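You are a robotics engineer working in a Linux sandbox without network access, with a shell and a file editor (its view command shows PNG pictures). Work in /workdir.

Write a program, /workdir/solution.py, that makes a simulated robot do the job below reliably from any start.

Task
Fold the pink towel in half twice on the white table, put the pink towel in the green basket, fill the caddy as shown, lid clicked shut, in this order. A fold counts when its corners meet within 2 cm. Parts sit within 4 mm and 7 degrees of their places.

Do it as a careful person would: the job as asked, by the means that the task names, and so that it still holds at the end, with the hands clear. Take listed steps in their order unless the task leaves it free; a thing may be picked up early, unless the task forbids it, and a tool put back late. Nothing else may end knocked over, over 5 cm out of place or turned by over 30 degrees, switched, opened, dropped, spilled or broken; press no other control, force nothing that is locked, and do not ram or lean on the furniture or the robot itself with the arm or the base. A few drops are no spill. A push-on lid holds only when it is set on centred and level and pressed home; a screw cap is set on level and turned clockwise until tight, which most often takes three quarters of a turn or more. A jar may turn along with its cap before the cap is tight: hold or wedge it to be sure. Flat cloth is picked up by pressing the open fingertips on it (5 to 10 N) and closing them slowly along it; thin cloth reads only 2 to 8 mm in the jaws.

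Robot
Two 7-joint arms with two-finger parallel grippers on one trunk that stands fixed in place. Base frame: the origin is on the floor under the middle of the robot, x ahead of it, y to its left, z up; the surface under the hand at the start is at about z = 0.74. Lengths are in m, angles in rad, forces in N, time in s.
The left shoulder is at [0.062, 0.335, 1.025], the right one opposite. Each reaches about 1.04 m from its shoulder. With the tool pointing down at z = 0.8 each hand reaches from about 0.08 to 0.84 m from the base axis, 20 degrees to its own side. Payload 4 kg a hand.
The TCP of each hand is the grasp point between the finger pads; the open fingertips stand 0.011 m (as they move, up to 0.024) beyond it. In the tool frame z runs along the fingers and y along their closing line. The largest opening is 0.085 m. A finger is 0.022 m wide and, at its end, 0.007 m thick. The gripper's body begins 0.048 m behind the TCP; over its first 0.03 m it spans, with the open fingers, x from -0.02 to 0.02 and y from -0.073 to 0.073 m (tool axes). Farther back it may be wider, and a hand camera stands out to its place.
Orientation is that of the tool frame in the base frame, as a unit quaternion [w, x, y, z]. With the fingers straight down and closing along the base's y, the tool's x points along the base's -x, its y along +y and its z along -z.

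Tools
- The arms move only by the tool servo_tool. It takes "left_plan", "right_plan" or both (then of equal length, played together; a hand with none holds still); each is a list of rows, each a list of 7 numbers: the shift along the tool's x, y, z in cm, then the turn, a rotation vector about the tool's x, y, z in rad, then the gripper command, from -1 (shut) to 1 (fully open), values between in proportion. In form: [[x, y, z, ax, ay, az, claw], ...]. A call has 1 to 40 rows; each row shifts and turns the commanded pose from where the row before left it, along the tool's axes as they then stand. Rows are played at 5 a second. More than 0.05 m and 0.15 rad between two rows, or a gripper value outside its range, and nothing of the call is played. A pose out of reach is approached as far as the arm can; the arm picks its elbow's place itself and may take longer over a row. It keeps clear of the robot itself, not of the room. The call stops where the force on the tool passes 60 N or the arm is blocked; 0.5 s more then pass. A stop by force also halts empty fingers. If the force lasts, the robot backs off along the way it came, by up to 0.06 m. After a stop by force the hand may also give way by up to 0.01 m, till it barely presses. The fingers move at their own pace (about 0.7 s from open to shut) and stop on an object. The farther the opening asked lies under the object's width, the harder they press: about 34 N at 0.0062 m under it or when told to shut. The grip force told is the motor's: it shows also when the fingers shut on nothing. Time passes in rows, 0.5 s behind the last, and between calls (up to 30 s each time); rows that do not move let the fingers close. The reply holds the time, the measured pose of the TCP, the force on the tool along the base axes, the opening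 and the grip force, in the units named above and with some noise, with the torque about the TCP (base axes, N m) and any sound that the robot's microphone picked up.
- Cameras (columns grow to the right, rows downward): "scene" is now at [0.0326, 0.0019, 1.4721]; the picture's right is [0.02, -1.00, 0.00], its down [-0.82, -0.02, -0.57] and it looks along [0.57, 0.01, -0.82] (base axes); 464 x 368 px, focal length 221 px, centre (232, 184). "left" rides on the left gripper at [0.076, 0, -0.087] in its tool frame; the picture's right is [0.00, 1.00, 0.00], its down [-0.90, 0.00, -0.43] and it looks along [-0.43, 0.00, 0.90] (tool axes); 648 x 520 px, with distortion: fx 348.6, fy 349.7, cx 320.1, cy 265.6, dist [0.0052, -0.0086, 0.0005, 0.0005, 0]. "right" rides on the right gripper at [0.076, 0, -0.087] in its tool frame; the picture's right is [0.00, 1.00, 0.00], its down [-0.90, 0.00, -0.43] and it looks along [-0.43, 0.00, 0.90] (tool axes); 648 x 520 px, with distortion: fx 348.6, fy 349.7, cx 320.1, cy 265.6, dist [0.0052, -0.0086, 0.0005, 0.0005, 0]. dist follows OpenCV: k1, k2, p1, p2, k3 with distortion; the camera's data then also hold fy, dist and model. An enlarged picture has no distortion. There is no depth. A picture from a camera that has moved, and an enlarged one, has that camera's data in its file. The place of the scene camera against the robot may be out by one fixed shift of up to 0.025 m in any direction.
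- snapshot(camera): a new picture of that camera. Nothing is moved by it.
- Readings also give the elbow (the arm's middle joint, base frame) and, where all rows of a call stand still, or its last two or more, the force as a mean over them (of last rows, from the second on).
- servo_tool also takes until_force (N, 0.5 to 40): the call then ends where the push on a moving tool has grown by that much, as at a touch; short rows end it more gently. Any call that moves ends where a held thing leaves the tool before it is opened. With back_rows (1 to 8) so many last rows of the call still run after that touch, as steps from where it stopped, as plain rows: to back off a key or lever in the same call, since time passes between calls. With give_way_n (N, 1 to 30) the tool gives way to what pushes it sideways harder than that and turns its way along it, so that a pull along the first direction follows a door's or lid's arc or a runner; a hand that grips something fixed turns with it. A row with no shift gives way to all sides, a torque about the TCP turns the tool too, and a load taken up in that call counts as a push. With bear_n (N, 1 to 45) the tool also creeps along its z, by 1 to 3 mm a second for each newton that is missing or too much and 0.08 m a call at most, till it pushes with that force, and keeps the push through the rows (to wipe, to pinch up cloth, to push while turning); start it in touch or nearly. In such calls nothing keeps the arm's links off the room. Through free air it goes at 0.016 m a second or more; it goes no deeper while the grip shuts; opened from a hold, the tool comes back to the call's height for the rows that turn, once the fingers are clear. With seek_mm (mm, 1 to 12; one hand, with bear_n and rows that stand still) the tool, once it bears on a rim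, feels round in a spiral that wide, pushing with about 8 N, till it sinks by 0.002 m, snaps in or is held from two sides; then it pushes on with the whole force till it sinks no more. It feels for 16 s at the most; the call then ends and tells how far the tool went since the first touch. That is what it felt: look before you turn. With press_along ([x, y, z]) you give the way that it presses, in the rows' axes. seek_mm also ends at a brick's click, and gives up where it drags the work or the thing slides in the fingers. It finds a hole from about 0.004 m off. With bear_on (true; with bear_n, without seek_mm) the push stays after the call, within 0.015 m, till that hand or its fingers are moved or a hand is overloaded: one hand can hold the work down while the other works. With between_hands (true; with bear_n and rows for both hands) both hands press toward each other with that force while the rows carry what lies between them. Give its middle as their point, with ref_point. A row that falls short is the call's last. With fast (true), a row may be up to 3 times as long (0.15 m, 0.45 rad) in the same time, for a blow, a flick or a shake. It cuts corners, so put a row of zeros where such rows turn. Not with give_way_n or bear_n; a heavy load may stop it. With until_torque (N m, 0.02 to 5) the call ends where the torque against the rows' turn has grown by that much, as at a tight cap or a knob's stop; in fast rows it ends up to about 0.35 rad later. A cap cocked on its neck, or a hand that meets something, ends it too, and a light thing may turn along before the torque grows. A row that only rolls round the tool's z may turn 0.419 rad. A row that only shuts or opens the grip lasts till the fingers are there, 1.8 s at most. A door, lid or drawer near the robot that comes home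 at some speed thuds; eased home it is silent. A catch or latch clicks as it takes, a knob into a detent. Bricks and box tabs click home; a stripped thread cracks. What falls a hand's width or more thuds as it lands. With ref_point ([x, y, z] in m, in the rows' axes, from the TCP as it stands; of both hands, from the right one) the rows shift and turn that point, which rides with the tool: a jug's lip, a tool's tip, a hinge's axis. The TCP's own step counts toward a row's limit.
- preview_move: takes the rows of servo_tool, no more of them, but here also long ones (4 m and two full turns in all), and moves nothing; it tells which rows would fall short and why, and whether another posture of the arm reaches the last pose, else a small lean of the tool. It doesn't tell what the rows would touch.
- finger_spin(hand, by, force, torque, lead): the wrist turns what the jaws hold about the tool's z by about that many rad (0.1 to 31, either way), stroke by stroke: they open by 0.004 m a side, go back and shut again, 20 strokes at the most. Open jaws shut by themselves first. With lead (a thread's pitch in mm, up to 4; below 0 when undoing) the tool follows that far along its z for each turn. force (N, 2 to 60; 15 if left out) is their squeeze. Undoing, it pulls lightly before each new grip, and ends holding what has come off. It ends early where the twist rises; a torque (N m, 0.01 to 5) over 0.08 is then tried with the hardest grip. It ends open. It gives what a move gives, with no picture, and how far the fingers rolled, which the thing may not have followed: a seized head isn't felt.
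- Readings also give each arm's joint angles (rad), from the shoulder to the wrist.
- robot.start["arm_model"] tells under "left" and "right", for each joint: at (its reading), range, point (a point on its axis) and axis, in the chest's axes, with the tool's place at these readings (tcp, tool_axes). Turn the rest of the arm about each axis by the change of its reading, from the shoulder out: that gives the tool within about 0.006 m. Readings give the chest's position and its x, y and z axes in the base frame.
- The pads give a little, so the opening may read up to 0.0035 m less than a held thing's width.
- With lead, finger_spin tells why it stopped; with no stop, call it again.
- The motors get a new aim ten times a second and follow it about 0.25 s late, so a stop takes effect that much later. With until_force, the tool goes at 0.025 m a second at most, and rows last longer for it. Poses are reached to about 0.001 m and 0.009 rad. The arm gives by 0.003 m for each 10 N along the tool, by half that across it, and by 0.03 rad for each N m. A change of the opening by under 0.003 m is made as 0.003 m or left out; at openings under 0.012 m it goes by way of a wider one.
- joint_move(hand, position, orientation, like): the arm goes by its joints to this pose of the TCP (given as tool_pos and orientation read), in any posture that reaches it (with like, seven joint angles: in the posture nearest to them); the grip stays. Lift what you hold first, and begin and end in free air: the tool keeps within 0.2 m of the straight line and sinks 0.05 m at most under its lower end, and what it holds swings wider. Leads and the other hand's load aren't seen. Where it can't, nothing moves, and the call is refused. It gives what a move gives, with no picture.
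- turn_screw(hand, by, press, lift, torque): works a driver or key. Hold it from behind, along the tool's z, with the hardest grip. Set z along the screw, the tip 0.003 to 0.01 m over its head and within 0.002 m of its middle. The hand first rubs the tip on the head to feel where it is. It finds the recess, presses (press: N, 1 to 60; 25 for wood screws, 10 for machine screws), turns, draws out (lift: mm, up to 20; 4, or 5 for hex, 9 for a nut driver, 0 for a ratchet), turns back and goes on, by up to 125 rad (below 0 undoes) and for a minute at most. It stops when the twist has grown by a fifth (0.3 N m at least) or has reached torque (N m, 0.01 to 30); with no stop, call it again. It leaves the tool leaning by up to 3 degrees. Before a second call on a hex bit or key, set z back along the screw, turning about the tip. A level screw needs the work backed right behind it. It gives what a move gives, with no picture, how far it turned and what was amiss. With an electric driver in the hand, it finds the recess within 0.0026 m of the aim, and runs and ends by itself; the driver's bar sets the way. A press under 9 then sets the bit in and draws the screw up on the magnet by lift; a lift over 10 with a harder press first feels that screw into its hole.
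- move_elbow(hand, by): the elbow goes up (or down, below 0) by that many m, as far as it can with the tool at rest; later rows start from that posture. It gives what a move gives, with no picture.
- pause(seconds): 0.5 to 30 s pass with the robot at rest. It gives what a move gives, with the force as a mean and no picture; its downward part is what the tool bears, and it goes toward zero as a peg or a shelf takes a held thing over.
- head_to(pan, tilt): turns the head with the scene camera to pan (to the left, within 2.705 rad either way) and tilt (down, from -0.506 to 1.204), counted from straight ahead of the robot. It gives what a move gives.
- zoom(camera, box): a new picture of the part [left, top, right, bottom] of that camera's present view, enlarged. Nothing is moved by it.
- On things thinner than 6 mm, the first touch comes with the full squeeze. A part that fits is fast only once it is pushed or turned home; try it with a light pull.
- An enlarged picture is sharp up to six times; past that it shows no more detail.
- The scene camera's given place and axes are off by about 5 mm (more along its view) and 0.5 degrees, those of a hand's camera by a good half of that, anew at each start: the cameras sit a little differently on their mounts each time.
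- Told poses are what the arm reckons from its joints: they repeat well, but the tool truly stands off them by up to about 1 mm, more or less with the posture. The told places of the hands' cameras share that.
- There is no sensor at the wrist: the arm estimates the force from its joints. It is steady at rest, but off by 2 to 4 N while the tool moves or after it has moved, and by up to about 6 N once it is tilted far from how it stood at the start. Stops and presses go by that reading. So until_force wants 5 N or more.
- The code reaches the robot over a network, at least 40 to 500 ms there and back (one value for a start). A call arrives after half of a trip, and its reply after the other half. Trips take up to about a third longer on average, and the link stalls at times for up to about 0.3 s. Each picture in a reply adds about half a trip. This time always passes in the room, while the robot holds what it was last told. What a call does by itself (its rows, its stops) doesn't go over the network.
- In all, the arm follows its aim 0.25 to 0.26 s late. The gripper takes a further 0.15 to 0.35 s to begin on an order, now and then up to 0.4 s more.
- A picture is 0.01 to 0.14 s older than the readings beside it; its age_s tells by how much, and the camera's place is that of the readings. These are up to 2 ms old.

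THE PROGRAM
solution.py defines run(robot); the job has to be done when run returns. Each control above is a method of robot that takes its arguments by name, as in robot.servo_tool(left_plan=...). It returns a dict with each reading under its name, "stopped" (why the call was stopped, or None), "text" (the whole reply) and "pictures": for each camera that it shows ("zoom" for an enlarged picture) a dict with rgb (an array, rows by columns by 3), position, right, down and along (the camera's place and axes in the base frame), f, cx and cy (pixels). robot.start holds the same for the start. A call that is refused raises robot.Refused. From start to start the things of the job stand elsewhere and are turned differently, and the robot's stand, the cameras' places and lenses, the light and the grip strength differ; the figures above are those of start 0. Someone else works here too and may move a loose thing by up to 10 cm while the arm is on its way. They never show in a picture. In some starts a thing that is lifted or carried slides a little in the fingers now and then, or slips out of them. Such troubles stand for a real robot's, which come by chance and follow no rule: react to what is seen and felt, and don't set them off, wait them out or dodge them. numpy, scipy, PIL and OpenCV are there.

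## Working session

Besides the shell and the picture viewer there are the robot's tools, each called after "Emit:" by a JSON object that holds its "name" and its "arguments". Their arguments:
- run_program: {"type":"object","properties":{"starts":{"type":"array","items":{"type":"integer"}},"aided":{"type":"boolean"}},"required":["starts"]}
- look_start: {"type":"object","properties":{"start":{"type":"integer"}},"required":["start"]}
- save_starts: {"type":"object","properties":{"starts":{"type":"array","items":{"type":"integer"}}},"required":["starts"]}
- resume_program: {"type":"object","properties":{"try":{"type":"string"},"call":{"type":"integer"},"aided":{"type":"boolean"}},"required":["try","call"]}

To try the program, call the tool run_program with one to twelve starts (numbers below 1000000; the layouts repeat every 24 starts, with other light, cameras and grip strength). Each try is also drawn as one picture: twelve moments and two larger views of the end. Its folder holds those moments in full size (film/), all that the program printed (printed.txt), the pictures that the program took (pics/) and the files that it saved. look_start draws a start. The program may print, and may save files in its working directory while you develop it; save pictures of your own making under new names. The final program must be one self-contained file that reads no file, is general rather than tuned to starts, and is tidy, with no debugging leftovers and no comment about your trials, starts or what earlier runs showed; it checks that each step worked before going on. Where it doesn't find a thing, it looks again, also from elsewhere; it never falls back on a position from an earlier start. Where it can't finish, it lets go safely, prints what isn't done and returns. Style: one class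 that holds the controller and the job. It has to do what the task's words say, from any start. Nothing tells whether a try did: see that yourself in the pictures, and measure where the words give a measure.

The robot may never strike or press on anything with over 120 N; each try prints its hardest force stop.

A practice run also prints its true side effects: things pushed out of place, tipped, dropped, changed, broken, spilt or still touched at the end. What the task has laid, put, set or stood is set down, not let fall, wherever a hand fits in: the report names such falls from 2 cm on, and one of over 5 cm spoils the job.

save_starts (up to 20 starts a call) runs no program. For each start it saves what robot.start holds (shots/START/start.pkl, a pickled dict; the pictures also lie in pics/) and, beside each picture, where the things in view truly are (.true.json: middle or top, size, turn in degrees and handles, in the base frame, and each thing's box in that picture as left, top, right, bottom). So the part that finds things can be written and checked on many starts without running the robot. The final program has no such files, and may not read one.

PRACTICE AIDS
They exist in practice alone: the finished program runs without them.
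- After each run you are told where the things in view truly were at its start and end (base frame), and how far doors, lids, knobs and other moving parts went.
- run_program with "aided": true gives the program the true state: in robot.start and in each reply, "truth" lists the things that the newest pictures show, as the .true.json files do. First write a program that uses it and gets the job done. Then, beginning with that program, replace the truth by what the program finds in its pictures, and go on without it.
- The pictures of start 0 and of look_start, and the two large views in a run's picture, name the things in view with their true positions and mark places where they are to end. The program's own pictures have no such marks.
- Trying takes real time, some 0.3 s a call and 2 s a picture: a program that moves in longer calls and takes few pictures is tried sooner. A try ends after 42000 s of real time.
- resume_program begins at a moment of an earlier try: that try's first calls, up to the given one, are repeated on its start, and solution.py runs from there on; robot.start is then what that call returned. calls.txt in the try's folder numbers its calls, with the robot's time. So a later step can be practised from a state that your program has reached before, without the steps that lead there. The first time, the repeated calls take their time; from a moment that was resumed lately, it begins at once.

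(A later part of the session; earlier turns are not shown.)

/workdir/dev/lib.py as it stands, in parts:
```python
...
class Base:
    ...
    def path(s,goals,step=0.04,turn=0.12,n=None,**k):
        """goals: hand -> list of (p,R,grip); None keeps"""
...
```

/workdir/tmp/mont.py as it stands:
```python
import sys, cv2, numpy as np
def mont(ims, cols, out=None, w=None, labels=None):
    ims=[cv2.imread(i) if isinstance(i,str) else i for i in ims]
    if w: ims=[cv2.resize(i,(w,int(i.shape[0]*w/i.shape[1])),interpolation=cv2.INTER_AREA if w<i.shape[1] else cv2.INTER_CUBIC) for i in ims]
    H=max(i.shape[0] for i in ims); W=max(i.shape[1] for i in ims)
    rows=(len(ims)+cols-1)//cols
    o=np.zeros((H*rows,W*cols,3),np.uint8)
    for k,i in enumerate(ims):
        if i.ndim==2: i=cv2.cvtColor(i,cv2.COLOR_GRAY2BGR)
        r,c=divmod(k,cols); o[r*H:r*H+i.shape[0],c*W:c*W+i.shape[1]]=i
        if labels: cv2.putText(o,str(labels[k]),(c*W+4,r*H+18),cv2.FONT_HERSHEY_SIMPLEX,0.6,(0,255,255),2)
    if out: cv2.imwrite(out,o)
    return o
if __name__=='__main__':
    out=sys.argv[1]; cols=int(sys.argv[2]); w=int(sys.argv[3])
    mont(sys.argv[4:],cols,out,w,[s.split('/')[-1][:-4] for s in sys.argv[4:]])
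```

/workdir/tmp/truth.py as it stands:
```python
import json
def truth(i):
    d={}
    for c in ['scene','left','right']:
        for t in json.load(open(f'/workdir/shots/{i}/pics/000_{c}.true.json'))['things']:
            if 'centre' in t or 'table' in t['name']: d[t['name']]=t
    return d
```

```bash
cd /workdir && cat dev/dbg.py dev/cl.py dev/cl2.py
```

```text
import os, time, pickle
class Dev(Job):
    def __init__(s,robot):
        s.t0=time.time(); s.calls=0; s.logf=open('log.txt','w'); super().__init__(robot)
        for h in HANDS:
            if s.state[h+'_opening']<0.083: s.opening[h]=0. if s.state[h+'_gripper_force']>3 else s.state[h+'_opening']
    def log(s,*a):
        np.set_printoptions(precision=4,suppress=True,linewidth=200)
        print('[%d %.0fs r%.0f]'%(s.calls,s.state['time'],time.time()-s.t0),*a,file=s.logf,flush=True)
    def call(s,name,**k):
        s.calls+=1; q0={h:list(s.state[h+'_joint angles']) for h in HANDS}; r=super().call(name,**k)
        if name not in ('snapshot','zoom'):
            with open('moves.pkl','ab') as f: pickle.dump((s.calls,name,k,q0,{a:b for a,b in r.items() if a not in ('pictures','truth')}),f)
        extra=[l for l in r['text'].split('\n') if not l.startswith(('left_','right_','chest','head','time','taken','left joints allow','right joints allow','stops so far','hardest press')) and 'cx and cy' not in l]
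        if extra: s.log('  >',name,[e[:170] for e in extra])
        return r
    def show(s,tag,*hands):
        r=s.state
        for h in hands or HANDS: s.log(tag,h[0],r[h+'_tool_pos'],'F',r[h+'_force'],'gap',r[h+'_opening'],r[h+'_gripper_force'],'elb',np.round(r[h+'_elbow'],2),'q7',r[h+'_joint angles'][6])
    def T(s,name):
        for t in s.state['truth']:
            if t['name']==name and ('centre' in t or 'table' in name): return t
    def pic(s,tag,cam,box=None):
        p=s.call('snapshot',camera=cam)['pictures'][cam] if box is None else s.call('zoom',camera=cam,box=[float(b) for b in box])['pictures']['zoom']
        os.makedirs('my',exist_ok=True); n='my/%03d_%s'%(s.calls,tag)
        cv2.imwrite(n+'.png',p['rgb'][:,:,::-1]); pickle.dump(({k:v for k,v in p.items() if k!='rgb'},s.state.get('truth'),{h:s.pose(h) for h in HANDS},cam),open(n+'.pkl','wb'))
        return p
    def szoom(s,tag,P,half=0.25):
        c=s.robot.start['pictures']['scene']; d=np.asarray(P)-c['position']; z=d@c['along']
        u,v=c['cx']+c['f']*(d@c['right'])/z,c['cy']+c['f']*(d@c['down'])/z; w=c['f']*half/z
        return s.pic(tag,'scene',[max(u-w,0),max(v-w*.79,0),min(u+w,464),min(v+w*.79,368)])
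def variant():
    import fcntl
    for i in range(100):
        try:
            os.mkdir('/tmp/variant_%s_%d'%(TAG,i)); return i
        except FileExistsError: pass
def tipz(w): return 0.011+(math.sqrt(0.05714**2-(w/2-0.0049)**2)-0.04304)*0.92
class C(Dev):
    def setup(s):
        s.swing('left',np.array([0.38,0.25,1.08]),tool_axes(0)); s.swing('right',np.array([0.4,-0.3,1.08]),tool_axes(0)); s.geo()
    def geo(s):
        s.pic('all','scene')
        s.tr=np.array(s.T('grey toiletries tray')['centre']); s.bk=np.array(s.T('green basket')['centre'])
        s.xe=min((0.23,0.28,0.33,0.38),key=lambda x:abs(x+0.137-s.bk[0])); s.ym=(s.bk[1]-0.13+s.tr[1]+0.14)/2+0.015
    def corners(s,tag,z=0.76,half=0.3):
        s.last=s.szoom(tag,[s.xe+0.18,s.ym,z],half); t=s.T('pink towel'); C=np.array(t['own_corners']); s.log(tag,C.tolist(),'open',t['lies_open'],'top',t['top_z']); return C
    def caddy(s):
        s.move('right',np.array([0.45,s.ym-0.1,1.02]))
        for k in range(2):
            s.pic('cad','right'); c=s.T('wash caddy'); cp=np.array(c['centre']); cy=math.radians(c['yaw'])
            az=heading(cp-s.shoulder['right']); y=min((cy,cy+math.pi),key=lambda a:abs(wrap(a-az)))
            for l in np.arange(0,0.6,0.05):
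                R=tool_axes(y,l*way(y)*np.sign(way(y)@way(az)))
                if s.spare_reach('right',at(cp,0.88),R)>0: break
            s.move('right',at(cp,0.86),R)
        s.move('right',at(cp,0.759),step=0.03); s.move('right',opening=0,rest=2); s.show('caddy','right')
        s.follow({'right':[(at(cp,0.85),R,None),(at(cp-[0.12,0.03,0],1.0),R,None),(np.array([0.45,s.tr[1]-0.33,1.0]),R,None),(np.array([0.45,s.tr[1]-0.33,0.79]),R,None),(np.array([0.45,s.tr[1]-0.33,0.759]),R,None)]})
        s.move('right',opening=0.085); s.shift('right',0.27*UP)
    def pinch(s,G,w,extra=0.,rows=4):
        z=0.7425+extra
        s.follow({h:[(at(p,0.79),R,w)] for h,(p,R) in G.items()})
        low={h:0.011*abs(R[2,0])+(s_-tipz(w))*0 for h,(p,R) in G.items() for s_ in [0]}
        def tcp(h,w): p,R=G[h]; return at(p,z+low[h])-tipz(w)*R[:,2]
        s.follow({h:[(tcp(h,w),R,w)] for h,(p,R) in G.items()},step=0.01); s.show('pressed',*G)
        P={h:s.pose(h)[0] for h in G}
        s.follow({h:[(P[h]+tcp(h,w*f)-tcp(h,w)+[0,0,0.0001*i],None,w*f) for i,f in enumerate(np.linspace(1,0,rows+1)[1:],1)] for h in G},rest=2); s.show('closed',*G)
    def release(s,*H,w=0.04,up=0.08):
        s.follow({h:[(s.pose(h)[0]+0.002*UP,None,w)] for h in H},rest=2); s.show('opened',*H)
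        s.follow({h:[(s.pose(h)[0]+up*UP,None,None)] for h in H},step=0.025)
    def park(s):
        s.follow({h:[(at(s.pose(h)[0],1.0),s.lean_to_reach(h,at(s.pose(h)[0],1.0),yaw_and_lean(s.pose(h)[1])[0],yaw_and_lean(s.pose(h)[1])[1]),None),(np.array([0.36,np.clip(s.ym+0.3*SIDE[h],-1,0.35),1.05]),tool_axes(0),None)] for h in HANDS},step=0.048)
    def over(s,tag,h='right'):
        p=np.array([s.xe+0.13,s.ym-0.03,1.02]); s.move(h,p,s.lean_to_reach(h,p,0,(0.35,0)),0.085,step=0.048); s.pic(tag,h); s.move(h,np.array([0.36,np.clip(s.ym+0.3*SIDE[h],-1,0.35),1.05]),tool_axes(0),step=0.048)
    def near_yaw(s,h,p,yaw,bias=0):
        az=heading(at(p,0)-s.shoulder[h]); return min((yaw,yaw+math.pi),key=lambda a:abs(wrap(a-az-bias)))
    def stretch(s,maxd):
        a,b=s.pose('left')[0],s.pose('right')[0]; e=unit(a-b); m=(a+b)/2
        s.follow({h:[(m+SIDE[h]*e*maxd/2,None,None)] for h in HANDS},step=0.005,until_force=5); s.show('taut')
        a,b=s.pose('left')[0],s.pose('right')[0]; d=np.linalg.norm(a-b); s.log('span',d); return d
    def run2(s,L,**k): return s.follow({h:[q[h] for q in L] for h in HANDS},**k)
    def pair(s,c,a,half,z,rel,lean=(0,0)):
        o={}
        for h in HANDS:
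            p=at(np.asarray(c)+SIDE[h]*half*way(a),z); o[h]=(p,s.lean_to_reach(h,p,a+rel[h],lean),None)
        return o
TABLE=0.74
class D(C):
    def resume(s,xe,ym,bk): s.xe,s.ym,s.bk=xe,ym,np.array(bk); s.robot.start['pictures']={'scene':s.call('snapshot',camera='scene')['pictures']['scene']}
    def tcp(s,tips,R,w): return tips-tipz(w)*R[:,2]
    def nip(s,G,w,z=TABLE-0.002):
        """G: hand -> (xy of fingertip centre, axes)"""
        T=lambda h,w,dz=0: s.tcp(at(G[h][0],z+dz+0.011*abs(G[h][1][2,0])),G[h][1],w)
        s.follow({h:[(T(h,w,0.03),G[h][1],w)] for h in G})
        s.follow({h:[(T(h,w),G[h][1],w)] for h in G},step=0.012); s.show('pressed',*G)
        P={h:s.pose(h)[0]-T(h,w) for h in G}; ws=list(np.arange(w-0.008,0.011,-0.008))+[0.]
        s.follow({h:[(P[h]+T(h,x,-0.00005*i),None,x) for i,x in enumerate(ws,1)] for h in G},rest=3); s.show('closed',*G)
    def scoop(s,G,t,w):
        """G: hand -> (xy of inner fingertip, inward, axes)"""
        def pose(h,x,dz=0):
            p,n,R0=G[h]; tau=min(math.asin(min(t/max(x,1e-3),1)),0.3); R=turn(tau*np.array([n[1],-n[0],0]))@R0
            c=at(p,TABLE+t+dz+0.011*abs(R0[2,0]))-x/2*at(n*math.cos(tau),math.sin(tau)); return s.tcp(c,R,x),R
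        s.follow({h:[(*pose(h,w,0.03),w)] for h in G})
        s.follow({h:[(*pose(h,w),w)] for h in G},step=0.012); s.show('pressed',*G)
        ws=list(np.arange(w,0.011,-0.004)); cmd=ws[2:]+[0.,0.]
        P={h:s.pose(h)[0]-pose(h,w)[0] for h in G}
        s.follow({h:[(pose(h,x,0.0001*(i+1))[0]+P[h],pose(h,x)[1],c) for i,(x,c) in enumerate(zip(ws,cmd))] for h in G},rest=3); s.show('closed',*G)
    def rigid(s,c0,a0):
        """poses of both hands as a function of the held edge's centre, normal heading and fingertip height"""
        S={h:s.pose(h) for h in HANDS}
        def P(c,a,dz):
            Q=turn([0,0,a-a0]); return {h:(at(c,dz)+Q@(S[h][0]-at(c0,0)),Q@S[h][1],None) for h in HANDS}
        return P
def spread(K): return max(np.linalg.norm(p-q) for p in K for q in K)
```

```bash
cd /workdir && cat dev/e6.py dev/e9.py dev/f1.py tmp/lib.py
```

```text
def edge_grip(s,L,Rr,inward,style):
    e=unit(L-Rr); G={}
    for h,c in (('left',L),('right',Rr)):
        o=SIDE[h]*e; b=unit(inward-o)
        if style==0: p=c+0.012*b; yaw=heading(unit(o+inward))
        if style==1: p=c-0.010*o+0.005*inward; yaw=heading(o)
        if style==2: p=c-0.010*o+0.018*inward; yaw=heading(o)
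        if style==3: p=c+0.012*b; yaw=heading(b)
        G[h]=(p,tool_axes(yaw))
    return G
def lay_fold(s,G,V,fold=True):
    xe,ym=s.xe,s.ym
    a0=heading(G['left'][0]-G['right'][0]); m=(G['left'][0]+G['right'][0])/2; half=np.linalg.norm(G['left'][0]-G['right'][0])/2
    rel={h:wrap(yaw_and_lean(G[h][1])[0]-a0) for h in HANDS}; a=math.pi/2; am=a0+wrap(a-a0)/2
    c=np.array([xe+0.14,ym])
    s.run2([s.pair(m,a0,half,0.84,rel),s.pair((m+c)/2,am,half,0.97,rel),s.pair(c,a,half,1.09,rel)])
    D=s.stretch(0.24); half=D/2-0.005; s.corners('hang',0.9,0.35)
    P=lambda x,z:s.pair([xe+x,ym],a,half,z,rel)
    s.run2([P(-0.01,1.10),P(0.01,1.08),P(0.30,0.86)],step=0.035); K=s.corners('laid'); s.pic('laidL','left'); s.show('laid')
    free=sorted(K,key=lambda k:k[0])[:2]; free=sorted(free,key=lambda k:-k[1]); a=heading(free[0]-free[1]); fm=(free[0]+free[1])[:2]/2; f=way(a-math.pi/2)
    P=lambda x,z:s.pair(fm+x*f,a,half,z,rel)
    ins=[0.012,0.012,0.022,0.012][V%4]
    s.run2([P(0.16,0.875),P(0.08,0.84),P(ins+0.015,0.79),P(ins,0.775)],step=0.03); s.show('folded'); s.pic('foldL','left'); s.corners('held')
    s.release('left','right'); s.pic('relL','left'); s.park(); K=s.corners('fold1'); s.over('o1')
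    s.log('ERR1',K[3]-K[0],K[2]-K[1]); return K
def fold2(s,K,V):
    K=K[:,:2]; order=np.argsort(K[:,1]); Rr=K[order[:2]].mean(0); L=K[order[2:]].mean(0); e=unit(L-Rr); f=-across(e)
    two=V<5; ins=[0.008,0.02][V%2]
    if two:
        G={'right':(Rr+0.012*f+ins*e,tool_axes(heading(-f),0.3*f)),'left':(Rr+0.135*f+ins*e,tool_axes(heading(f),-0.15*f))}
        s.follow({'left':[(at(G['left'][0]+0.04*f,0.95),G['left'][1],0.045)]}); s.follow({'right':[(at(G['right'][0]-0.05*f,0.95),G['right'][1],0.045)]})
    else:
        G={'right':(Rr+0.07*f+ins*e,tool_axes(heading(f)))}; s.follow({'right':[(at(G['right'][0],0.95),G['right'][1],0.045)]})
    s.pinch(G,0.045,0.002); s.corners('pin2')
    W=np.linalg.norm(L-Rr)-ins-0.016
    def P(t,z): return [(at(p+t*e,z)-0.024*R[:,2],R,None) for h,(p,R) in G.items()]
    path=[P(0.03,0.79),P(0.08,0.83),P(W/2+0.01,0.845),P(W-0.055,0.82),P(W-0.012,0.775),P(W,0.758)]
    s.follow({h:[q[i] for q in path] for i,h in enumerate(G)},step=0.03); s.show('folded2',*G); s.corners('held2')
    s.release(*G,w=0.045); s.park(); K=s.corners('fold2'); s.over('o2'); s.log('ERR2',max(np.linalg.norm(p-q) for p in K for q in K))
    return K[:,:2].mean(0),e,f
def basket(s,c,e,f,V):
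    h='left'; b=s.bk[:2]; spine=V%2; w=0.06
    if spine: p=c+0.07*f-0.105*e+0.012*e; sg=1
    else: p=c+0.055*f-0.012*e; sg=-1
    R=tool_axes(heading(f)); s.follow({h:[(at(p,0.95),R,w)]}); s.pinch({h:(p,R)},w,0.005); s.pic('pin3',h)
    d=sg*e; q=b-0.05*d
    s.follow({h:[(at(p+0.03*d,0.82),R,None),(at(p+0.05*d,0.93),R,None),(at(b+0.09*d,0.93),R,None)]},step=0.035); s.corners('carry',0.8,0.45)
    s.follow({h:[(at(b+0.085*d,0.885),R,None),(at(b-0.03*d,0.80),R,None),(at(q,0.78),R,None)]},step=0.025); s.show('inb',h)
    s.release(h,w=0.05); s.pic('rel3',h); s.park(); s.szoom('basket',s.bk,0.2); K=np.array(s.T('pink towel')['own_corners']); s.log('ERR3',K.tolist(),max(np.linalg.norm(p-q) for p in K for q in K))
def run(robot):
    s=C(robot); N=int(os.getcwd().split('start')[-1]); s.setup(); xe,ym=s.xe,s.ym
    if N%24==19:
        V=N//24-3; s.log('variant',V)
        s.caddy(); s.park(); K=s.corners('start')
        G=edge_grip(s,K[3][:2],K[2][:2],across(unit((K[3]-K[2])[:2])),0 if V<8 else 3) 
        e=unit((K[3]-K[2])[:2]); G=edge_grip(s,K[3][:2],K[2][:2],across(e),V%4)
        s.follow({'left':[(at(G['left'][0],0.95),G['left'][1],0.04)]}); s.follow({'right':[(at(G['right'][0],0.95),G['right'][1],0.04)]})
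        s.pinch(G,0.04); s.pic('pinL','left'); s.pic('pinR','right')
        K=lay_fold(s,G,V); c,e,f=fold2(s,K,V); basket(s,c,e,f,V//2)
        return
    K=s.corners('start'); mid=np.array(s.T('pink towel')['centre'])
    d=unit((mid-K[2])[:2]); p=K[2][:2]+0.018*d; yaw=s.near_yaw('left',p,heading(d)+math.pi/2); R=tool_axes(yaw)
    s.move('right',np.array([0.36,min(-0.3,ym-0.45),1.1]))
    s.follow({'left':[(at(p,1.0),R,0.04)]}); s.pinch({'left':(p,R)},0.04,(K[2][2]-0.744)); 
    hp=np.array([xe+0.1,min(ym+0.22,0.5),1.22])
    s.follow({'left':[(at(p+0.04*d,0.9),R,None),(at(mid,1.1),s.lean_to_reach('left',at(mid,1.1),yaw),None),(hp,s.lean_to_reach('left',hp,yaw,(0.2,0)),None)]}); s.show('hang','left')
    s.caddy(); s.move('right',np.array([0.36,ym-0.35,1.1]))
    A=np.array([xe+0.15,ym-0.10]); B=np.array([xe+0.15,ym+0.24]); L=lambda p:(p,s.lean_to_reach('left',p,yaw),None)
    s.follow({'left':[L(at(A,1.19))]},rest=2); s.corners('hang2',0.9,0.35)
    s.follow({'left':[L(at(A+[0,0.02],1.16)),L(at(B,0.95))]}); K=s.corners('kite')
    q=np.array([xe+0.15,ym-0.08,1.0]); s.move('right',q,s.lean_to_reach('right',q,1.57,(0,0.2)),0.06); s.pic('tip','right')
    d=unit(B-K[0][:2]); p=K[0][:2]+0.02*d; R=tool_axes(heading(d))
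    s.move('right',at(p,0.9),R); s.pinch({'right':(p,R)},0.06); s.pic('tip2','right')
    a=math.pi/2; rel={'left':yaw-a,'right':0.}; c=np.array([xe+0.12,ym+0.04])
    s.run2([s.pair(c,a,0.16,0.9,rel),s.pair(c,a,0.17,1.02,rel)]); D=s.stretch(0.42); s.corners('diag',0.9,0.35)
    P=lambda x,z:s.pair([xe+x,ym+0.04],a,D/2-0.008,z,rel)
    s.run2([P(0.0,0.99),P(0.02,0.96),P(0.26,0.80),P(0.275,0.785)],step=0.035); s.corners('diaglaid')
    s.release('left','right'); s.park(); K=s.corners('diagflat'); s.over('o0')
    L_,R_=(K[3],K[2]) if K[3][1]>K[2][1] else (K[2],K[3])
    cands=[(K[0],K[1]),(K[2],K[3])]; L_,R_=min(cands,key=lambda c:abs((c[0][1]+c[1][1])/2-ym+0.03))
    if L_[1]<R_[1]: L_,R_=R_,L_
    e=unit((L_-R_)[:2]); inw=across(e)*np.sign(across(e)@(K.mean(0)-L_)[:2]); G=edge_grip(s,L_[:2],R_[:2],inw,0)
    s.follow({h:[(at(G[h][0],0.95),G[h][1],0.04)] for h in HANDS}); s.pinch(G,0.04); lay_fold(s,G,0)
def run(robot):
    s=D(robot); V=variant(); s.log('variant',V); s.resume(0.38,0.02,[0.515,0.326,0.76]); xe,ym=s.xe,s.ym
    K=s.corners('fold1')[:,:2]; order=np.argsort(K[:,1]); Rr=K[order[:2]].mean(0); L=K[order[2:]].mean(0); n=unit(L-Rr); f=-across(n)
    Rr=Rr-0.006*f-0.004*n
    Cn={'left':Rr,'right':Rr+0.165*f}; B={'left':unit(n+f),'right':unit(n-f)}
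    G={h:(Cn[h]+0.027*B[h],tool_axes(heading(B[h]),0.3*B[h])) for h in HANDS}
    for h in ('right','left'): s.swing(h,at(G[h][0]-0.035*B[h],0.9),G[h][1])
    s.nip(G,0.068)
    s.pic('pinL','left'); s.pic('pinR','right')
    c0=Rr+0.0825*f; a0=heading(n); P=s.rigid(c0,a0); X=lambda x,dz:P([xe+x,ym],0,dz)
    s.run2([P(c0+0.02*n,a0,0.06),P(c0+0.09*n,a0*0.7,0.18),X(0.07,0.28)],step=0.035); s.show('hang'); s.corners('hang',0.85)
    s.run2([X(0.02,0.27),X(0.035,0.24),X(0.24,0.08)],step=0.03); K=s.corners('laid')
    free=K[np.argsort(K[:,0])[:2],:2].mean(0); c=free+[-0.003,-0.0825]; s.log('free',free,c)
    X=lambda x,dz:P(c+[x,0],0,dz)
    s.run2([X(0.13,0.095),X(0.06,0.075),X(0.02,0.045),X(0.008,0.02)],step=0.025); s.show('folded'); s.corners('held'); s.pic('foldL','left')
    s.release('left','right',w=0.05); s.pic('relL','left'); s.pic('relR','right')
    s.follow({'right':[(s.pose('right')[0]+[0,-0.05,0.1],None,None)]}); s.swing('right',np.array([0.36,-0.3,1.05]),tool_axes(0))
    K=s.corners('fold2',half=0.2); s.log('ERR2',spread(K),spread(K[:,:2]))
    h='left'; b0=unit([1,-1]); p=K[:,:2].mean(0)+0.028*b0; R=tool_axes(heading(b0),0.3*b0)
    s.nip({h:(p,R)},0.082); s.pic('pin3',h)
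    b1=way(0.8); R1=tool_axes(0.8,0.3*b1); b=s.bk[:2]; T=lambda xy,z,R:(s.tcp(at(xy,z),R,0),R,None)
    s.follow({h:[T(p+0.02*b0,0.80,R),T(p+0.07*b0,0.97,R),T(b+[0,-0.12],0.98,tool_axes(0.3,0.3*way(0.3)))]},step=0.035); s.show('mid',h); s.corners('carry',0.8,0.45)
    s.follow({h:[T(b+0.11*b1,0.96,R1)]},step=0.035); s.show('top',h)
    s.follow({h:[T(b+0.10*b1,0.93,R1),T(b-0.045*b1,0.80,R1),T(b-0.07*b1,0.755,R1)]},step=0.025); s.show('inb',h)
    s.release(h,w=0.05); s.pic('rel3',h); s.move(h,at(b-[0.1,0.2],1.02)); s.pic('end',h); s.szoom('basket',s.bk,0.2); K=np.array(s.T('pink towel')['own_corners']); s.log('ERR3',K.tolist(),spread(K),spread(K[:,:2]))
def tipz(w): return 0.011+(math.sqrt(0.05714**2-(w/2-0.0049)**2)-0.04304)*0.92
PARTS=[('dish','blue soap dish',(-0.0717,0),0.056,0.010,0.076),('soap','yellow soap',(-0.0717,0),0.04,0.017,0.06),('lid','soap dish lid',(-0.0717,0),0.056,0.006,0.076),
 ('mug','red tooth mug',(0.0092,0),0.056,0.062,0.08),('tube','toothpaste tube',(0.0642,0),0.008,0.098,0.04),('comb','wooden comb',(0.103,0.02),0.006,0.125,0.026),('brush','orange toothbrush',(0.1033,-0.018),0.013,0.15,0.035)]
class F(Dev):
    h='right'
    def look(s,tag,target,dist,yaw,pitch=0.44,cam=True):
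        R=tool_axes(yaw,pitch*way(yaw)); along=R@np.array([-0.43,0,0.903]); p=np.array(target)-dist*along-R@CAMERA_PLACE
        s.move(s.h,p,R,step=0.048); s.pic(tag,s.h)
    def near(s,p,yaw,per=math.pi,pref=None):
        az=heading(at(p,0)-s.shoulder[s.h]) if pref is None else pref; return az+wrap(yaw-az,per)
    def rel(s,name,tag):
        t=s.T(name); P,R=s.pose(s.h)
        if t: s.log('REL',name[-5:],tag,R.T@(t['centre']-P),'tilt',t['tilt'],'gap',s.gap(s.h))
    def TT(s,name):
        t=s.T(name)
        if t is None: s.pic('sc','scene'); t=s.T(name)
        return t
def run(robot):
    s=F(robot); h='right'
    s.swing('left',np.array([0.38,0.25,1.08]),tool_axes(0)); s.swing('right',np.array([0.4,-0.3,1.08]),tool_axes(0)); s.call('head_to',pan=-0.35,tilt=0.96); s.pic('all','scene')
    tr=np.array(s.T('grey toiletries tray')['centre']); c=s.T('wash caddy'); s.move(h,at(np.array(c['centre'])-[0.15,0,0],1.03))
    for tries in range(4):
        for k in range(2):
            s.pic('cad',h); c=s.TT('wash caddy'); cp=np.array(c['centre']); cy=math.radians(c['yaw']); az=heading(cp-s.shoulder[h]); y=s.near(cp,cy)
            for l in np.arange(0,0.6,0.05):
                R=tool_axes(y,l*way(y)*np.sign(way(y)@way(az)))
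                if s.spare_reach(h,at(cp,0.88),R)>0: break
            s.move(h,at(cp,0.86),R)
        s.move(h,at(cp,0.759),step=0.03); s.move(h,opening=0,rest=2); s.show('caddy',h)
        Z=np.array([0.45,tr[1]-0.34]); R1=turn([0,0,-math.pi/2-cy])@R
        st=s.follow({h:[(at(cp,0.85),R,None),(at(cp-[0.12,0.03,0],1.02),R,None),(at(Z,1.02),R1,None),(at(Z,0.79),R1,None),(at(Z,0.759),R1,None)]})
        if not st: break
        s.log('SLIP caddy'); s.show('slip',h); s.move(h,s.pose(h)[0]+0.08*UP,opening=0.085)
    s.move(h,opening=0.085); s.shift(h,0.27*UP); s.swing(h,at(Z,1.03),tool_axes(0))
    for yaw in (0,-1.57,1.57): s.look('caddy',at(Z,0.776),0.25,yaw,0.3)
    s.move(h,at(Z,1.05)); s.swing(h,at(tr-[0.05,0,0],1.08),tool_axes(0))
    s.look('tray',at(tr,0.744),0.42,0,0.2); s.look('tray',at(tr+[0.03,0,0],0.78),0.36,1.2,0.3); s.szoom('trays',tr,0.25)
    todo=list(PARTS); fails=0
    while todo and fails<5:
        key,name,place,w,tip,wo=todo[0]
        s.pic('sc','scene'); t=s.TT(name); p=np.array(t['centre']); a=math.radians(t['yaw']); foot=t['foot_top_z'][0]; s.log('==',key,t)
        if t['tilt']>20: s.log('TIPPED'); todo.pop(0); continue
        s.move(h,at(s.pose(h)[0],1.02)); s.swing(h,at(p,1.02),tool_axes(0))
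        if key=='brush': yaw=s.near(p,a+math.pi/2)
        elif key=='mug': yaw=0.3
        elif key in('dish','comb'): yaw=a+math.pi
        elif key=='soap': yaw=a+math.pi
        else: yaw=s.near(p,a)
        R=tool_axes(yaw); z=foot+tip+tipz(w)
        s.follow({h:[(at(s.pose(h)[0],1.02),None,None),(at(p,1.02),R,wo)]},step=0.048); s.pic(key+'_high',h)
        t=s.TT(name); p=np.array(t['centre'])
        s.move(h,at(p,max(z+0.07,0.85))); s.pic(key+'_near',h); t=s.TT(name); p=np.array(t['centre'])
        s.move(h,at(p,z),step=0.02); s.show('at',h); s.move(h,opening=max(w-0.008,0),rest=2); s.show('shut',h); s.pic(key+'_shut',h)
        s.rel(name,'shut'); s.move(h,at(p,z+0.05),step=0.015); s.move(h,at(p,min(z+0.19,1.05))); s.show('up',h); s.pic(key+'_up',h); t=s.TT(name); s.rel(name,'up')
        if t is None or t['foot_top_z'][0]<0.8: s.log('SLIP',t); fails+=1; s.move(h,opening=0.085); continue
        cad=np.array([*Z]); ca=-math.pi/2; a=math.radians(t['yaw'])
        sw=0 if key=='mug' else wrap(ca-a,math.pi)
        if key=='mug': sw=math.pi/2-yaw
        R1=tool_axes(yaw+sw); q=cad+place[0]*way(ca)+place[1]*across(way(ca))
        s.move(h,at(q,s.pose(h)[0][2]),R1); s.move(h,at(q,0.84+z-foot)); s.pic(key+'_over',h); s.rel(name,'over'); t=s.TT(name)
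        if t is None or t['foot_top_z'][0]<0.8: s.log('SLIP',t); fails+=1; s.move(h,opening=0.085); continue
        for k in range(2):
            c=s.TT('wash caddy'); t=s.TT(name)
            if t is None or t['foot_top_z'][0]<0.77: s.log('LOST'); s.pic('lost','scene'); return
            ca=math.radians(c['yaw']); q=np.array(c['centre'][:2])+place[0]*way(ca)+place[1]*across(way(ca)); P,R=s.pose(h)
            rim={'soap':0.788,'lid':0.797}.get(key,0.776); sw=0 if key=='mug' else wrap(ca-math.radians(t['yaw']),math.pi)
            s.move(h,P+at(q-t['centre'][:2],rim+0.006-t['foot_top_z'][0]),turn([0,0,sw])@R); s.pic(key+'_hover',h)
        s.rel(name,'hover'); todo.pop(0)
        st=s.shift(h,-0.05*UP,step=0.002,until_force=7); s.show('down',h); s.pic(key+'_down',h); s.log(s.T(name))
        s.move(h,opening=min(w+0.016,0.085),rest=1); s.shift(h,0.06*UP,step=0.02); s.pic(key+'_rel',h); s.log(s.T(name),s.T('wash caddy'))
        if key=='lid':
            t=s.TT(name); s.move(h,opening=0.02); s.move(h,at(t['centre'],t['foot_top_z'][1]+0.024+0.004)); 
            s.shift(h,-0.025*UP,step=0.001,until_force=40); s.show('press',h); s.shift(h,0.06*UP); s.pic('pressed',h); s.log(s.T(name))
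    s.shift(h,0.1*UP); s.move(h,at(Z+[0.0,0.3],1.05)); s.pic('end','scene'); s.szoom('end',at(Z,0.82),0.18)
    for P in PARTS: s.log(s.T(P[1]))
    s.log(s.T('wash caddy'))
import sys,glob,pickle,json
sys.path.insert(0,'/workdir/tmp')
src=''.join(open(f).read() for f in sorted(glob.glob('/workdir/src/[a-y]*_*.py')))
exec(compile(src,'src','exec'))
np.set_printoptions(precision=4,suppress=True,linewidth=200)
def load(n):
    n=n.rsplit('.',1)[0] if n.endswith(('.png','.pkl')) else n
    c,truth,poses,cam=pickle.load(open(n+'.pkl','rb')); c=dict(c); c['rgb']=np.ascontiguousarray(cv2.imread(n+'.png')[:,:,::-1]); return c,truth,poses,cam
def TT(truth,name):
    for t in truth or []:
        if t['name']==name and ('centre' in t or 'table' in name): return t
def save(n,rgb): cv2.imwrite(n,np.ascontiguousarray(rgb[:,:,::-1]) if rgb.ndim==3 else rgb)
def mont(ims,cols,w=None):
    ims=[np.dstack([i]*3) if i.ndim==2 else i for i in ims]
    if w: ims=[cv2.resize(i,(w,int(i.shape[0]*w/i.shape[1])),interpolation=cv2.INTER_AREA) for i in ims]
    H=max(i.shape[0] for i in ims); W=max(i.shape[1] for i in ims); rows=-(-len(ims)//cols); o=np.zeros((rows*H,cols*W,3),np.uint8)
    for k,i in enumerate(ims): o[k//cols*H:k//cols*H+i.shape[0],k%cols*W:k%cols*W+i.shape[1]]=i
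    return o
def label(im,t,y=14,c=(255,255,0)):
    im=np.ascontiguousarray(im); cv2.putText(im,str(t),(3,y),0,0.5,c,1,cv2.LINE_AA); return im
NAMES={'dish':'blue soap dish','soap':'yellow soap','lid':'soap dish lid','mug':'red tooth mug','tube':'toothpaste tube','comb':'wooden comb','brush':'orange toothbrush'}
_mv={}
def gap_at(n,hand):
    d=n.split('/my/')[0]; k=int(n.split('/my/')[1].split('_')[0])
    if d not in _mv:
        L=[]; f=open(d+'/moves.pkl','rb')
        while True:
            try: L.append(pickle.load(f))
            except EOFError: break
        _mv[d]=L
    return [m for m in _mv[d] if m[0]<k][-1][4][hand+'_opening']
def view(n,mount=None):
    p,truth,poses,cam=load(n); p=prepared(p if mount is None else remounted(p,mount)); p['truth']=truth; p['poses']=poses; p['file']=n
    if cam!='scene': p['gap']=gap_at(n,cam); p=hidden(p,[placed(poses[cam],b) for b in fingers(p['gap'])],5)
    return p
def tpose(truth,key):
    t=TT(truth,NAMES.get(key,'wash caddy'))
    if t is None: return None
    P=standing(t['centre'],t['foot_top_z'][0],math.radians(t['yaw']))
    return (placed(P,[0,0.0025,0]),P[1]) if key=='brush' else P
def draw(p,items):
    im=p['rgb'].copy(); im[p['open']<0.5]=im[p['open']<0.5]//2+np.array([60,0,60],np.uint8)
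    for key,pose in items:
        if pose is None: continue
        if key=='caddy':
            for u,v in project(p,placed(pose,CADDY_EDGES[0])): cv2.circle(im,(int(u*8),int(v*8)),6,(255,0,0),-1,cv2.LINE_AA,3)
        else:
            for pc in PARTS[key].pieces: cv2.polylines(im,[cv2.convexHull((project(p,placed(pose,pc))*8).astype(np.int32))],True,(0,255,255),1,cv2.LINE_AA,3)
    return im
def yaw_of(pose): return heading(pose[1][:,0])
```

View /workdir/start0/pics/000_scene.png

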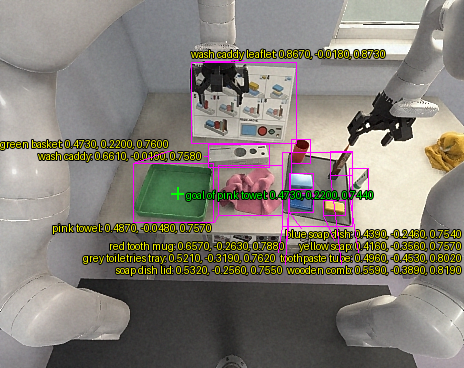

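```bash
cd /workdir && ls runs/009_start9/my/*.png runs/014_start9/my/*.png | xargs -n1 basename | tr '\n' ' '; python3 tmp/mont.py tmp/m.png 4 400 runs/009_start9/my/*_{start,kite,tip,diagflat,o0,laid,fold1,o1}.png runs/014_start9/my/*_{pinL,hang,laid,fold2}.png
```

```text
003_all.png 004_start.png 012_cad.png 014_cad.png 023_hang2.png 025_kite.png 027_tip.png 032_tip2.png 035_diag.png 037_diaglaid.png 041_diagflat.png 043_o0.png 051_hang.png 053_laid.png 054_laidL.png 056_foldL.png 057_held.png 060_relL.png 062_fold1.png 064_o1.png 002_fold1.png 008_pinL.png 009_pinR.png 011_hang.png 013_laid.png 015_held.png 016_foldL.png 019_relL.png 020_relR.png 023_fold2.png 027_pin3.png 029_carry.png 034_rel3.png 036_end.png 037_basket.png 
```

View /workdir/tmp/m.png

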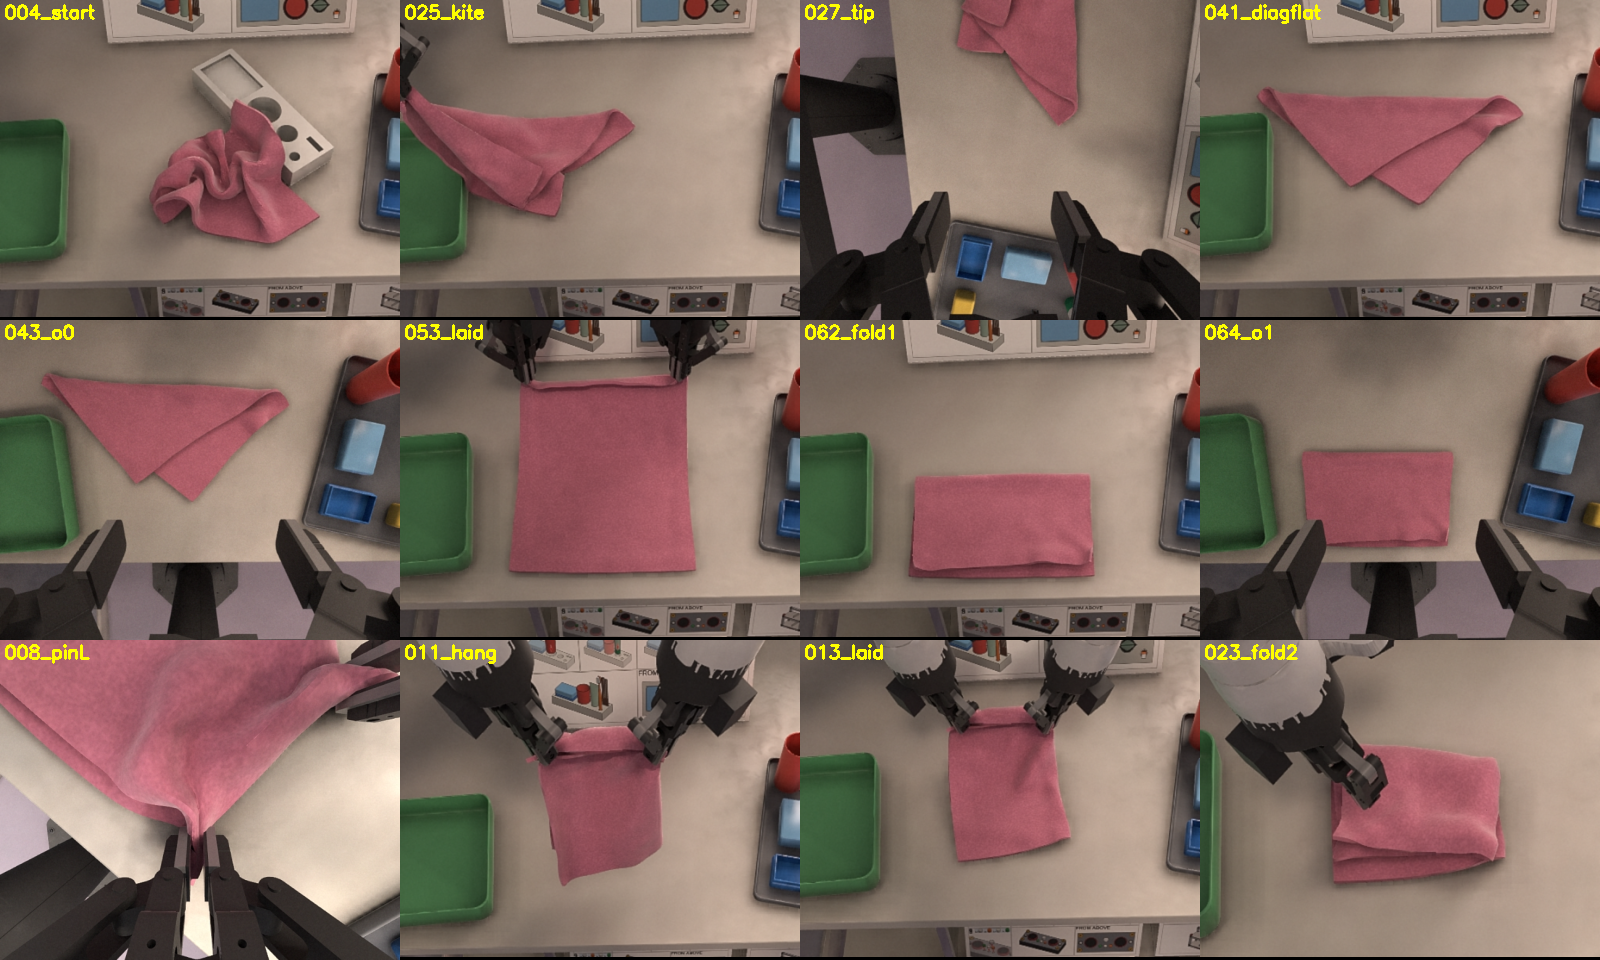

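```bash
cd /workdir && grep -v '>' runs/014_start9/log.txt | cut -c1-260; echo; for r in 009_start1 009_start9 009_start20; do grep -E 'laid|fold1|ERR1|diagflat|span|kite' runs/$r/log.txt | grep -v ' F ' | cut -c1-230; done; python3 -c "
import sys; sys.path.insert(0,'tmp')
from truth import truth
print(truth(0)['pink towel'])"
```

```text
[0 148s r0] variant 0
[2 148s r2] fold1 [[0.415, -0.106, 0.76], [0.413, 0.134, 0.756], [0.407, 0.143, 0.743], [0.403, -0.112, 0.743]] open 0.53 top 0.76
[6 165s r32] pressed l [0.4182, -0.0972, 0.7589] F [-0.9, 0.9, 3.5] gap 0.0683 0.5 elb [0.21 0.02 1.27] q7 -1.915
[6 165s r32] pressed r [0.5516, -0.0993, 0.7594] F [0.4, -0.1, 6.2] gap 0.0689 0.8 elb [ 0.4  -0.26  1.26] q7 2.155
[7 174s r107] closed l [0.4206, -0.0983, 0.766] F [4.9, 0.0, 3.0] gap 0.0071 14.6 elb [0.21 0.02 1.27] q7 -1.908
[7 174s r107] closed r [0.5525, -0.1, 0.7664] F [-0.9, -1.1, 9.0] gap 0.0095 28.0 elb [ 0.4  -0.26  1.26] q7 2.15
[10 178s r155] hang l [0.4618, 0.0835, 1.0449] F [-0.1, -1.6, -1.6] gap 0.006 12.1 elb [0.15 0.31 1.44] q7 0.293
[10 178s r155] hang r [0.4642, -0.0468, 1.0431] F [0.6, 2.1, 1.0] gap 0.0088 25.5 elb [ 0.14 -0.26  1.43] q7 0.333
[11 178s r158] hang [[0.459, 0.089, 1.044], [0.491, 0.098, 0.82], [0.437, 0.081, 0.801], [0.452, 0.098, 1.03]] open 0.1 top 1.044
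[13 182s r192] laid [[0.631, 0.09, 0.845], [0.51, 0.092, 0.743], [0.461, 0.087, 0.744], [0.624, 0.099, 0.831]] open 0.37 top 0.847
[13 182s r192] free [0.4855 0.0895] [0.4825 0.007 ]
[14 185s r214] folded l [0.5057, 0.0715, 0.7854] F [1.7, -2.8, 0.1] gap 0.006 12.1 elb [0.31 0.24 1.35] q7 0.302
[14 185s r214] folded r [0.5042, -0.0601, 0.787] F [1.6, 3.0, 3.4] gap 0.0088 25.9 elb [ 0.3  -0.21  1.35] q7 0.661
[15 185s r217] held [[0.502, 0.077, 0.785], [0.522, 0.092, 0.743], [0.472, 0.09, 0.744], [0.495, 0.086, 0.771]] open 0.28 top 0.787
[17 187s r236] opened l [0.5057, 0.0728, 0.7864] F [-0.2, -0.3, -1.9] gap 0.0496 0.1 elb [0.31 0.24 1.35] q7 0.3
[17 187s r236] opened r [0.5046, -0.061, 0.7885] F [0.6, -0.8, 1.4] gap 0.0503 0.1 elb [ 0.3  -0.21  1.35] q7 0.658
[23 194s r256] fold2 [[0.505, 0.09, 0.772], [0.522, 0.092, 0.743], [0.472, 0.09, 0.744], [0.488, 0.09, 0.758]] open 0.28 top 0.777
[23 194s r256] ERR2 0.05004997502496884 0.05003998401278726
[25 198s r266] pressed l [0.5147, 0.0731, 0.7557] F [-1.9, 1.0, 4.6] gap 0.0825 2.0 elb [0.34 0.24 1.33] q7 0.321
[26 202s r294] closed l [0.512, 0.0741, 0.7671] F [-1.2, -0.9, 6.4] gap 0.0104 25.8 elb [0.33 0.24 1.34] q7 0.309
[28 206s r329] mid l [0.5088, 0.2055, 0.9995] F [-0.9, -0.8, -1.9] gap 0.0092 22.7 elb [0.16 0.28 1.43] q7 -0.757
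[29 206s r331] carry [[0.501, 0.206, 1.03], [0.504, 0.206, 0.973], [0.473, 0.195, 0.98], [0.488, 0.195, 1.006]] open 0.14 top 1.03
[30 208s r349] top l [0.5876, 0.3995, 0.9813] F [1.2, 0.2, -1.2] gap 0.0092 22.3 elb [0.24 0.29 1.4 ] q7 -0.745
[31 212s r373] inb l [0.4607, 0.2695, 0.7783] F [0.0, 1.1, -0.3] gap 0.0092 21.0 elb [0.27 0.18 1.36] q7 -1.21
[32 213s r382] opened l [0.4605, 0.2696, 0.7803] F [-1.7, 0.5, 0.6] gap 0.05 0.0 elb [0.27 0.18 1.36] q7 -1.206
[37 217s r397] ERR3 [[0.428, 0.268, 0.773], [0.46, 0.266, 0.75], [0.442, 0.232, 0.747], [0.429, 0.257, 0.766]] 0.046561786907291285 0.03862641583165594

[25 66s r411] kite [[0.496, -0.047, 0.744], [0.492, 0.013, 0.749], [0.477, 0.254, 0.926], [0.516, 0.102, 0.758]] open 0.33 top 0.929
[34 86s r622] span 0.41750073053828296
[37 91s r701] diaglaid [[0.605, -0.163, 0.776], [0.433, 0.002, 0.745], [0.609, 0.252, 0.778], [0.447, 0.079, 0.745]] open 0.53 top 0.797
[41 98s r742] diagflat [[0.626, -0.147, 0.751], [0.434, 0.008, 0.745], [0.603, 0.23, 0.806], [0.446, 0.084, 0.748]] open 0.57 top 0.809
[50 124s r926] span 0.24020351787598784
[53 128s r974] laid [[0.626, -0.099, 0.84], [0.629, 0.126, 0.843], [0.359, 0.17, 0.743], [0.34, -0.086, 0.743]] open 0.85 top 0.843
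[62 140s r1051] fold1 [[0.34, -0.073, 0.763], [0.362, 0.163, 0.757], [0.35, 0.17, 0.743], [0.328, -0.088, 0.743]] open 0.52 top 0.763
[65 146s r1065] ERR1 [-0.012 -0.015 -0.02 ] [-0.012  0.007 -0.014]
[25 69s r449] kite [[0.627, -0.039, 0.749], [0.468, 0.081, 0.745], [0.526, 0.249, 0.923], [0.536, 0.098, 0.769]] open 0.36 top 0.934
[34 87s r663] span 0.4167675971089883
[37 92s r728] diaglaid [[0.656, -0.172, 0.755], [0.49, -0.009, 0.747], [0.651, 0.25, 0.759], [0.52, 0.089, 0.746]] open 0.49 top 0.774
[41 100s r759] diagflat [[0.652, -0.178, 0.743], [0.486, -0.01, 0.747], [0.688, 0.24, 0.755], [0.519, 0.089, 0.745]] open 0.57 top 0.769
[50 126s r948] span 0.2261145285027037
[53 130s r999] laid [[0.682, -0.103, 0.839], [0.68, 0.12, 0.845], [0.415, 0.143, 0.743], [0.411, -0.115, 0.743]] open 0.83 top 0.845
[62 141s r1077] fold1 [[0.415, -0.106, 0.76], [0.413, 0.134, 0.756], [0.407, 0.143, 0.743], [0.403, -0.112, 0.743]] open 0.53 top 0.76
[65 148s r1089] ERR1 [-0.012 -0.006 -0.017] [-0.006  0.009 -0.013]
[25 64s r445] kite [[0.483, 0.021, 0.743], [0.366, 0.109, 0.743], [0.476, 0.275, 0.924], [0.383, 0.16, 0.764]] open 0.32 top 0.936
[34 87s r675] span 0.4160001201922904
[37 91s r719] diaglaid [[0.605, -0.145, 0.763], [0.455, 0.045, 0.746], [0.611, 0.277, 0.776], [0.483, 0.122, 0.766]] open 0.41 top 0.804
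[41 98s r756] diagflat [[0.661, -0.032, 0.759], [0.444, 0.083, 0.746], [0.631, 0.29, 0.764], [0.483, 0.151, 0.78]] open 0.45 top 0.802
[50 125s r963] span 0.2410353915921892
[53 130s r1011] laid [[0.629, -0.08, 0.848], [0.627, 0.151, 0.843], [0.348, 0.177, 0.743], [0.341, -0.078, 0.751]] open 0.86 top 0.848
[62 140s r1081] fold1 [[0.335, -0.067, 0.762], [0.358, 0.172, 0.755], [0.342, 0.177, 0.743], [0.332, -0.078, 0.749]] open 0.52 top 0.762
[65 146s r1094] ERR1 [-0.003 -0.011 -0.013] [-0.016  0.005 -0.012]
{'name': 'pink towel', 'centre': [0.487, -0.048, 0.757], 'corners': [[0.418, 0.044, 0.744], [0.443, -0.177, 0.743], [0.621, -0.115, 0.744], [0.47, 0.061, 0.743]], 'top_z': 0.801, 'own_corners': [[0.515, -0.036, 0.743], [0.418, 0.044, 0.744], [0.443, -0.177, 0.743], [0.621, -0.115, 0.744]], 'lies_open': 0.42, 'box': [522, 61, 657, 293]}
```

```bash
cd /workdir && python3 tmp/mont.py tmp/m.png 3 530 runs/014_start9/my/*_{pinR,held,foldL,relL,relR,end}.png
```

```text
(no output)
```

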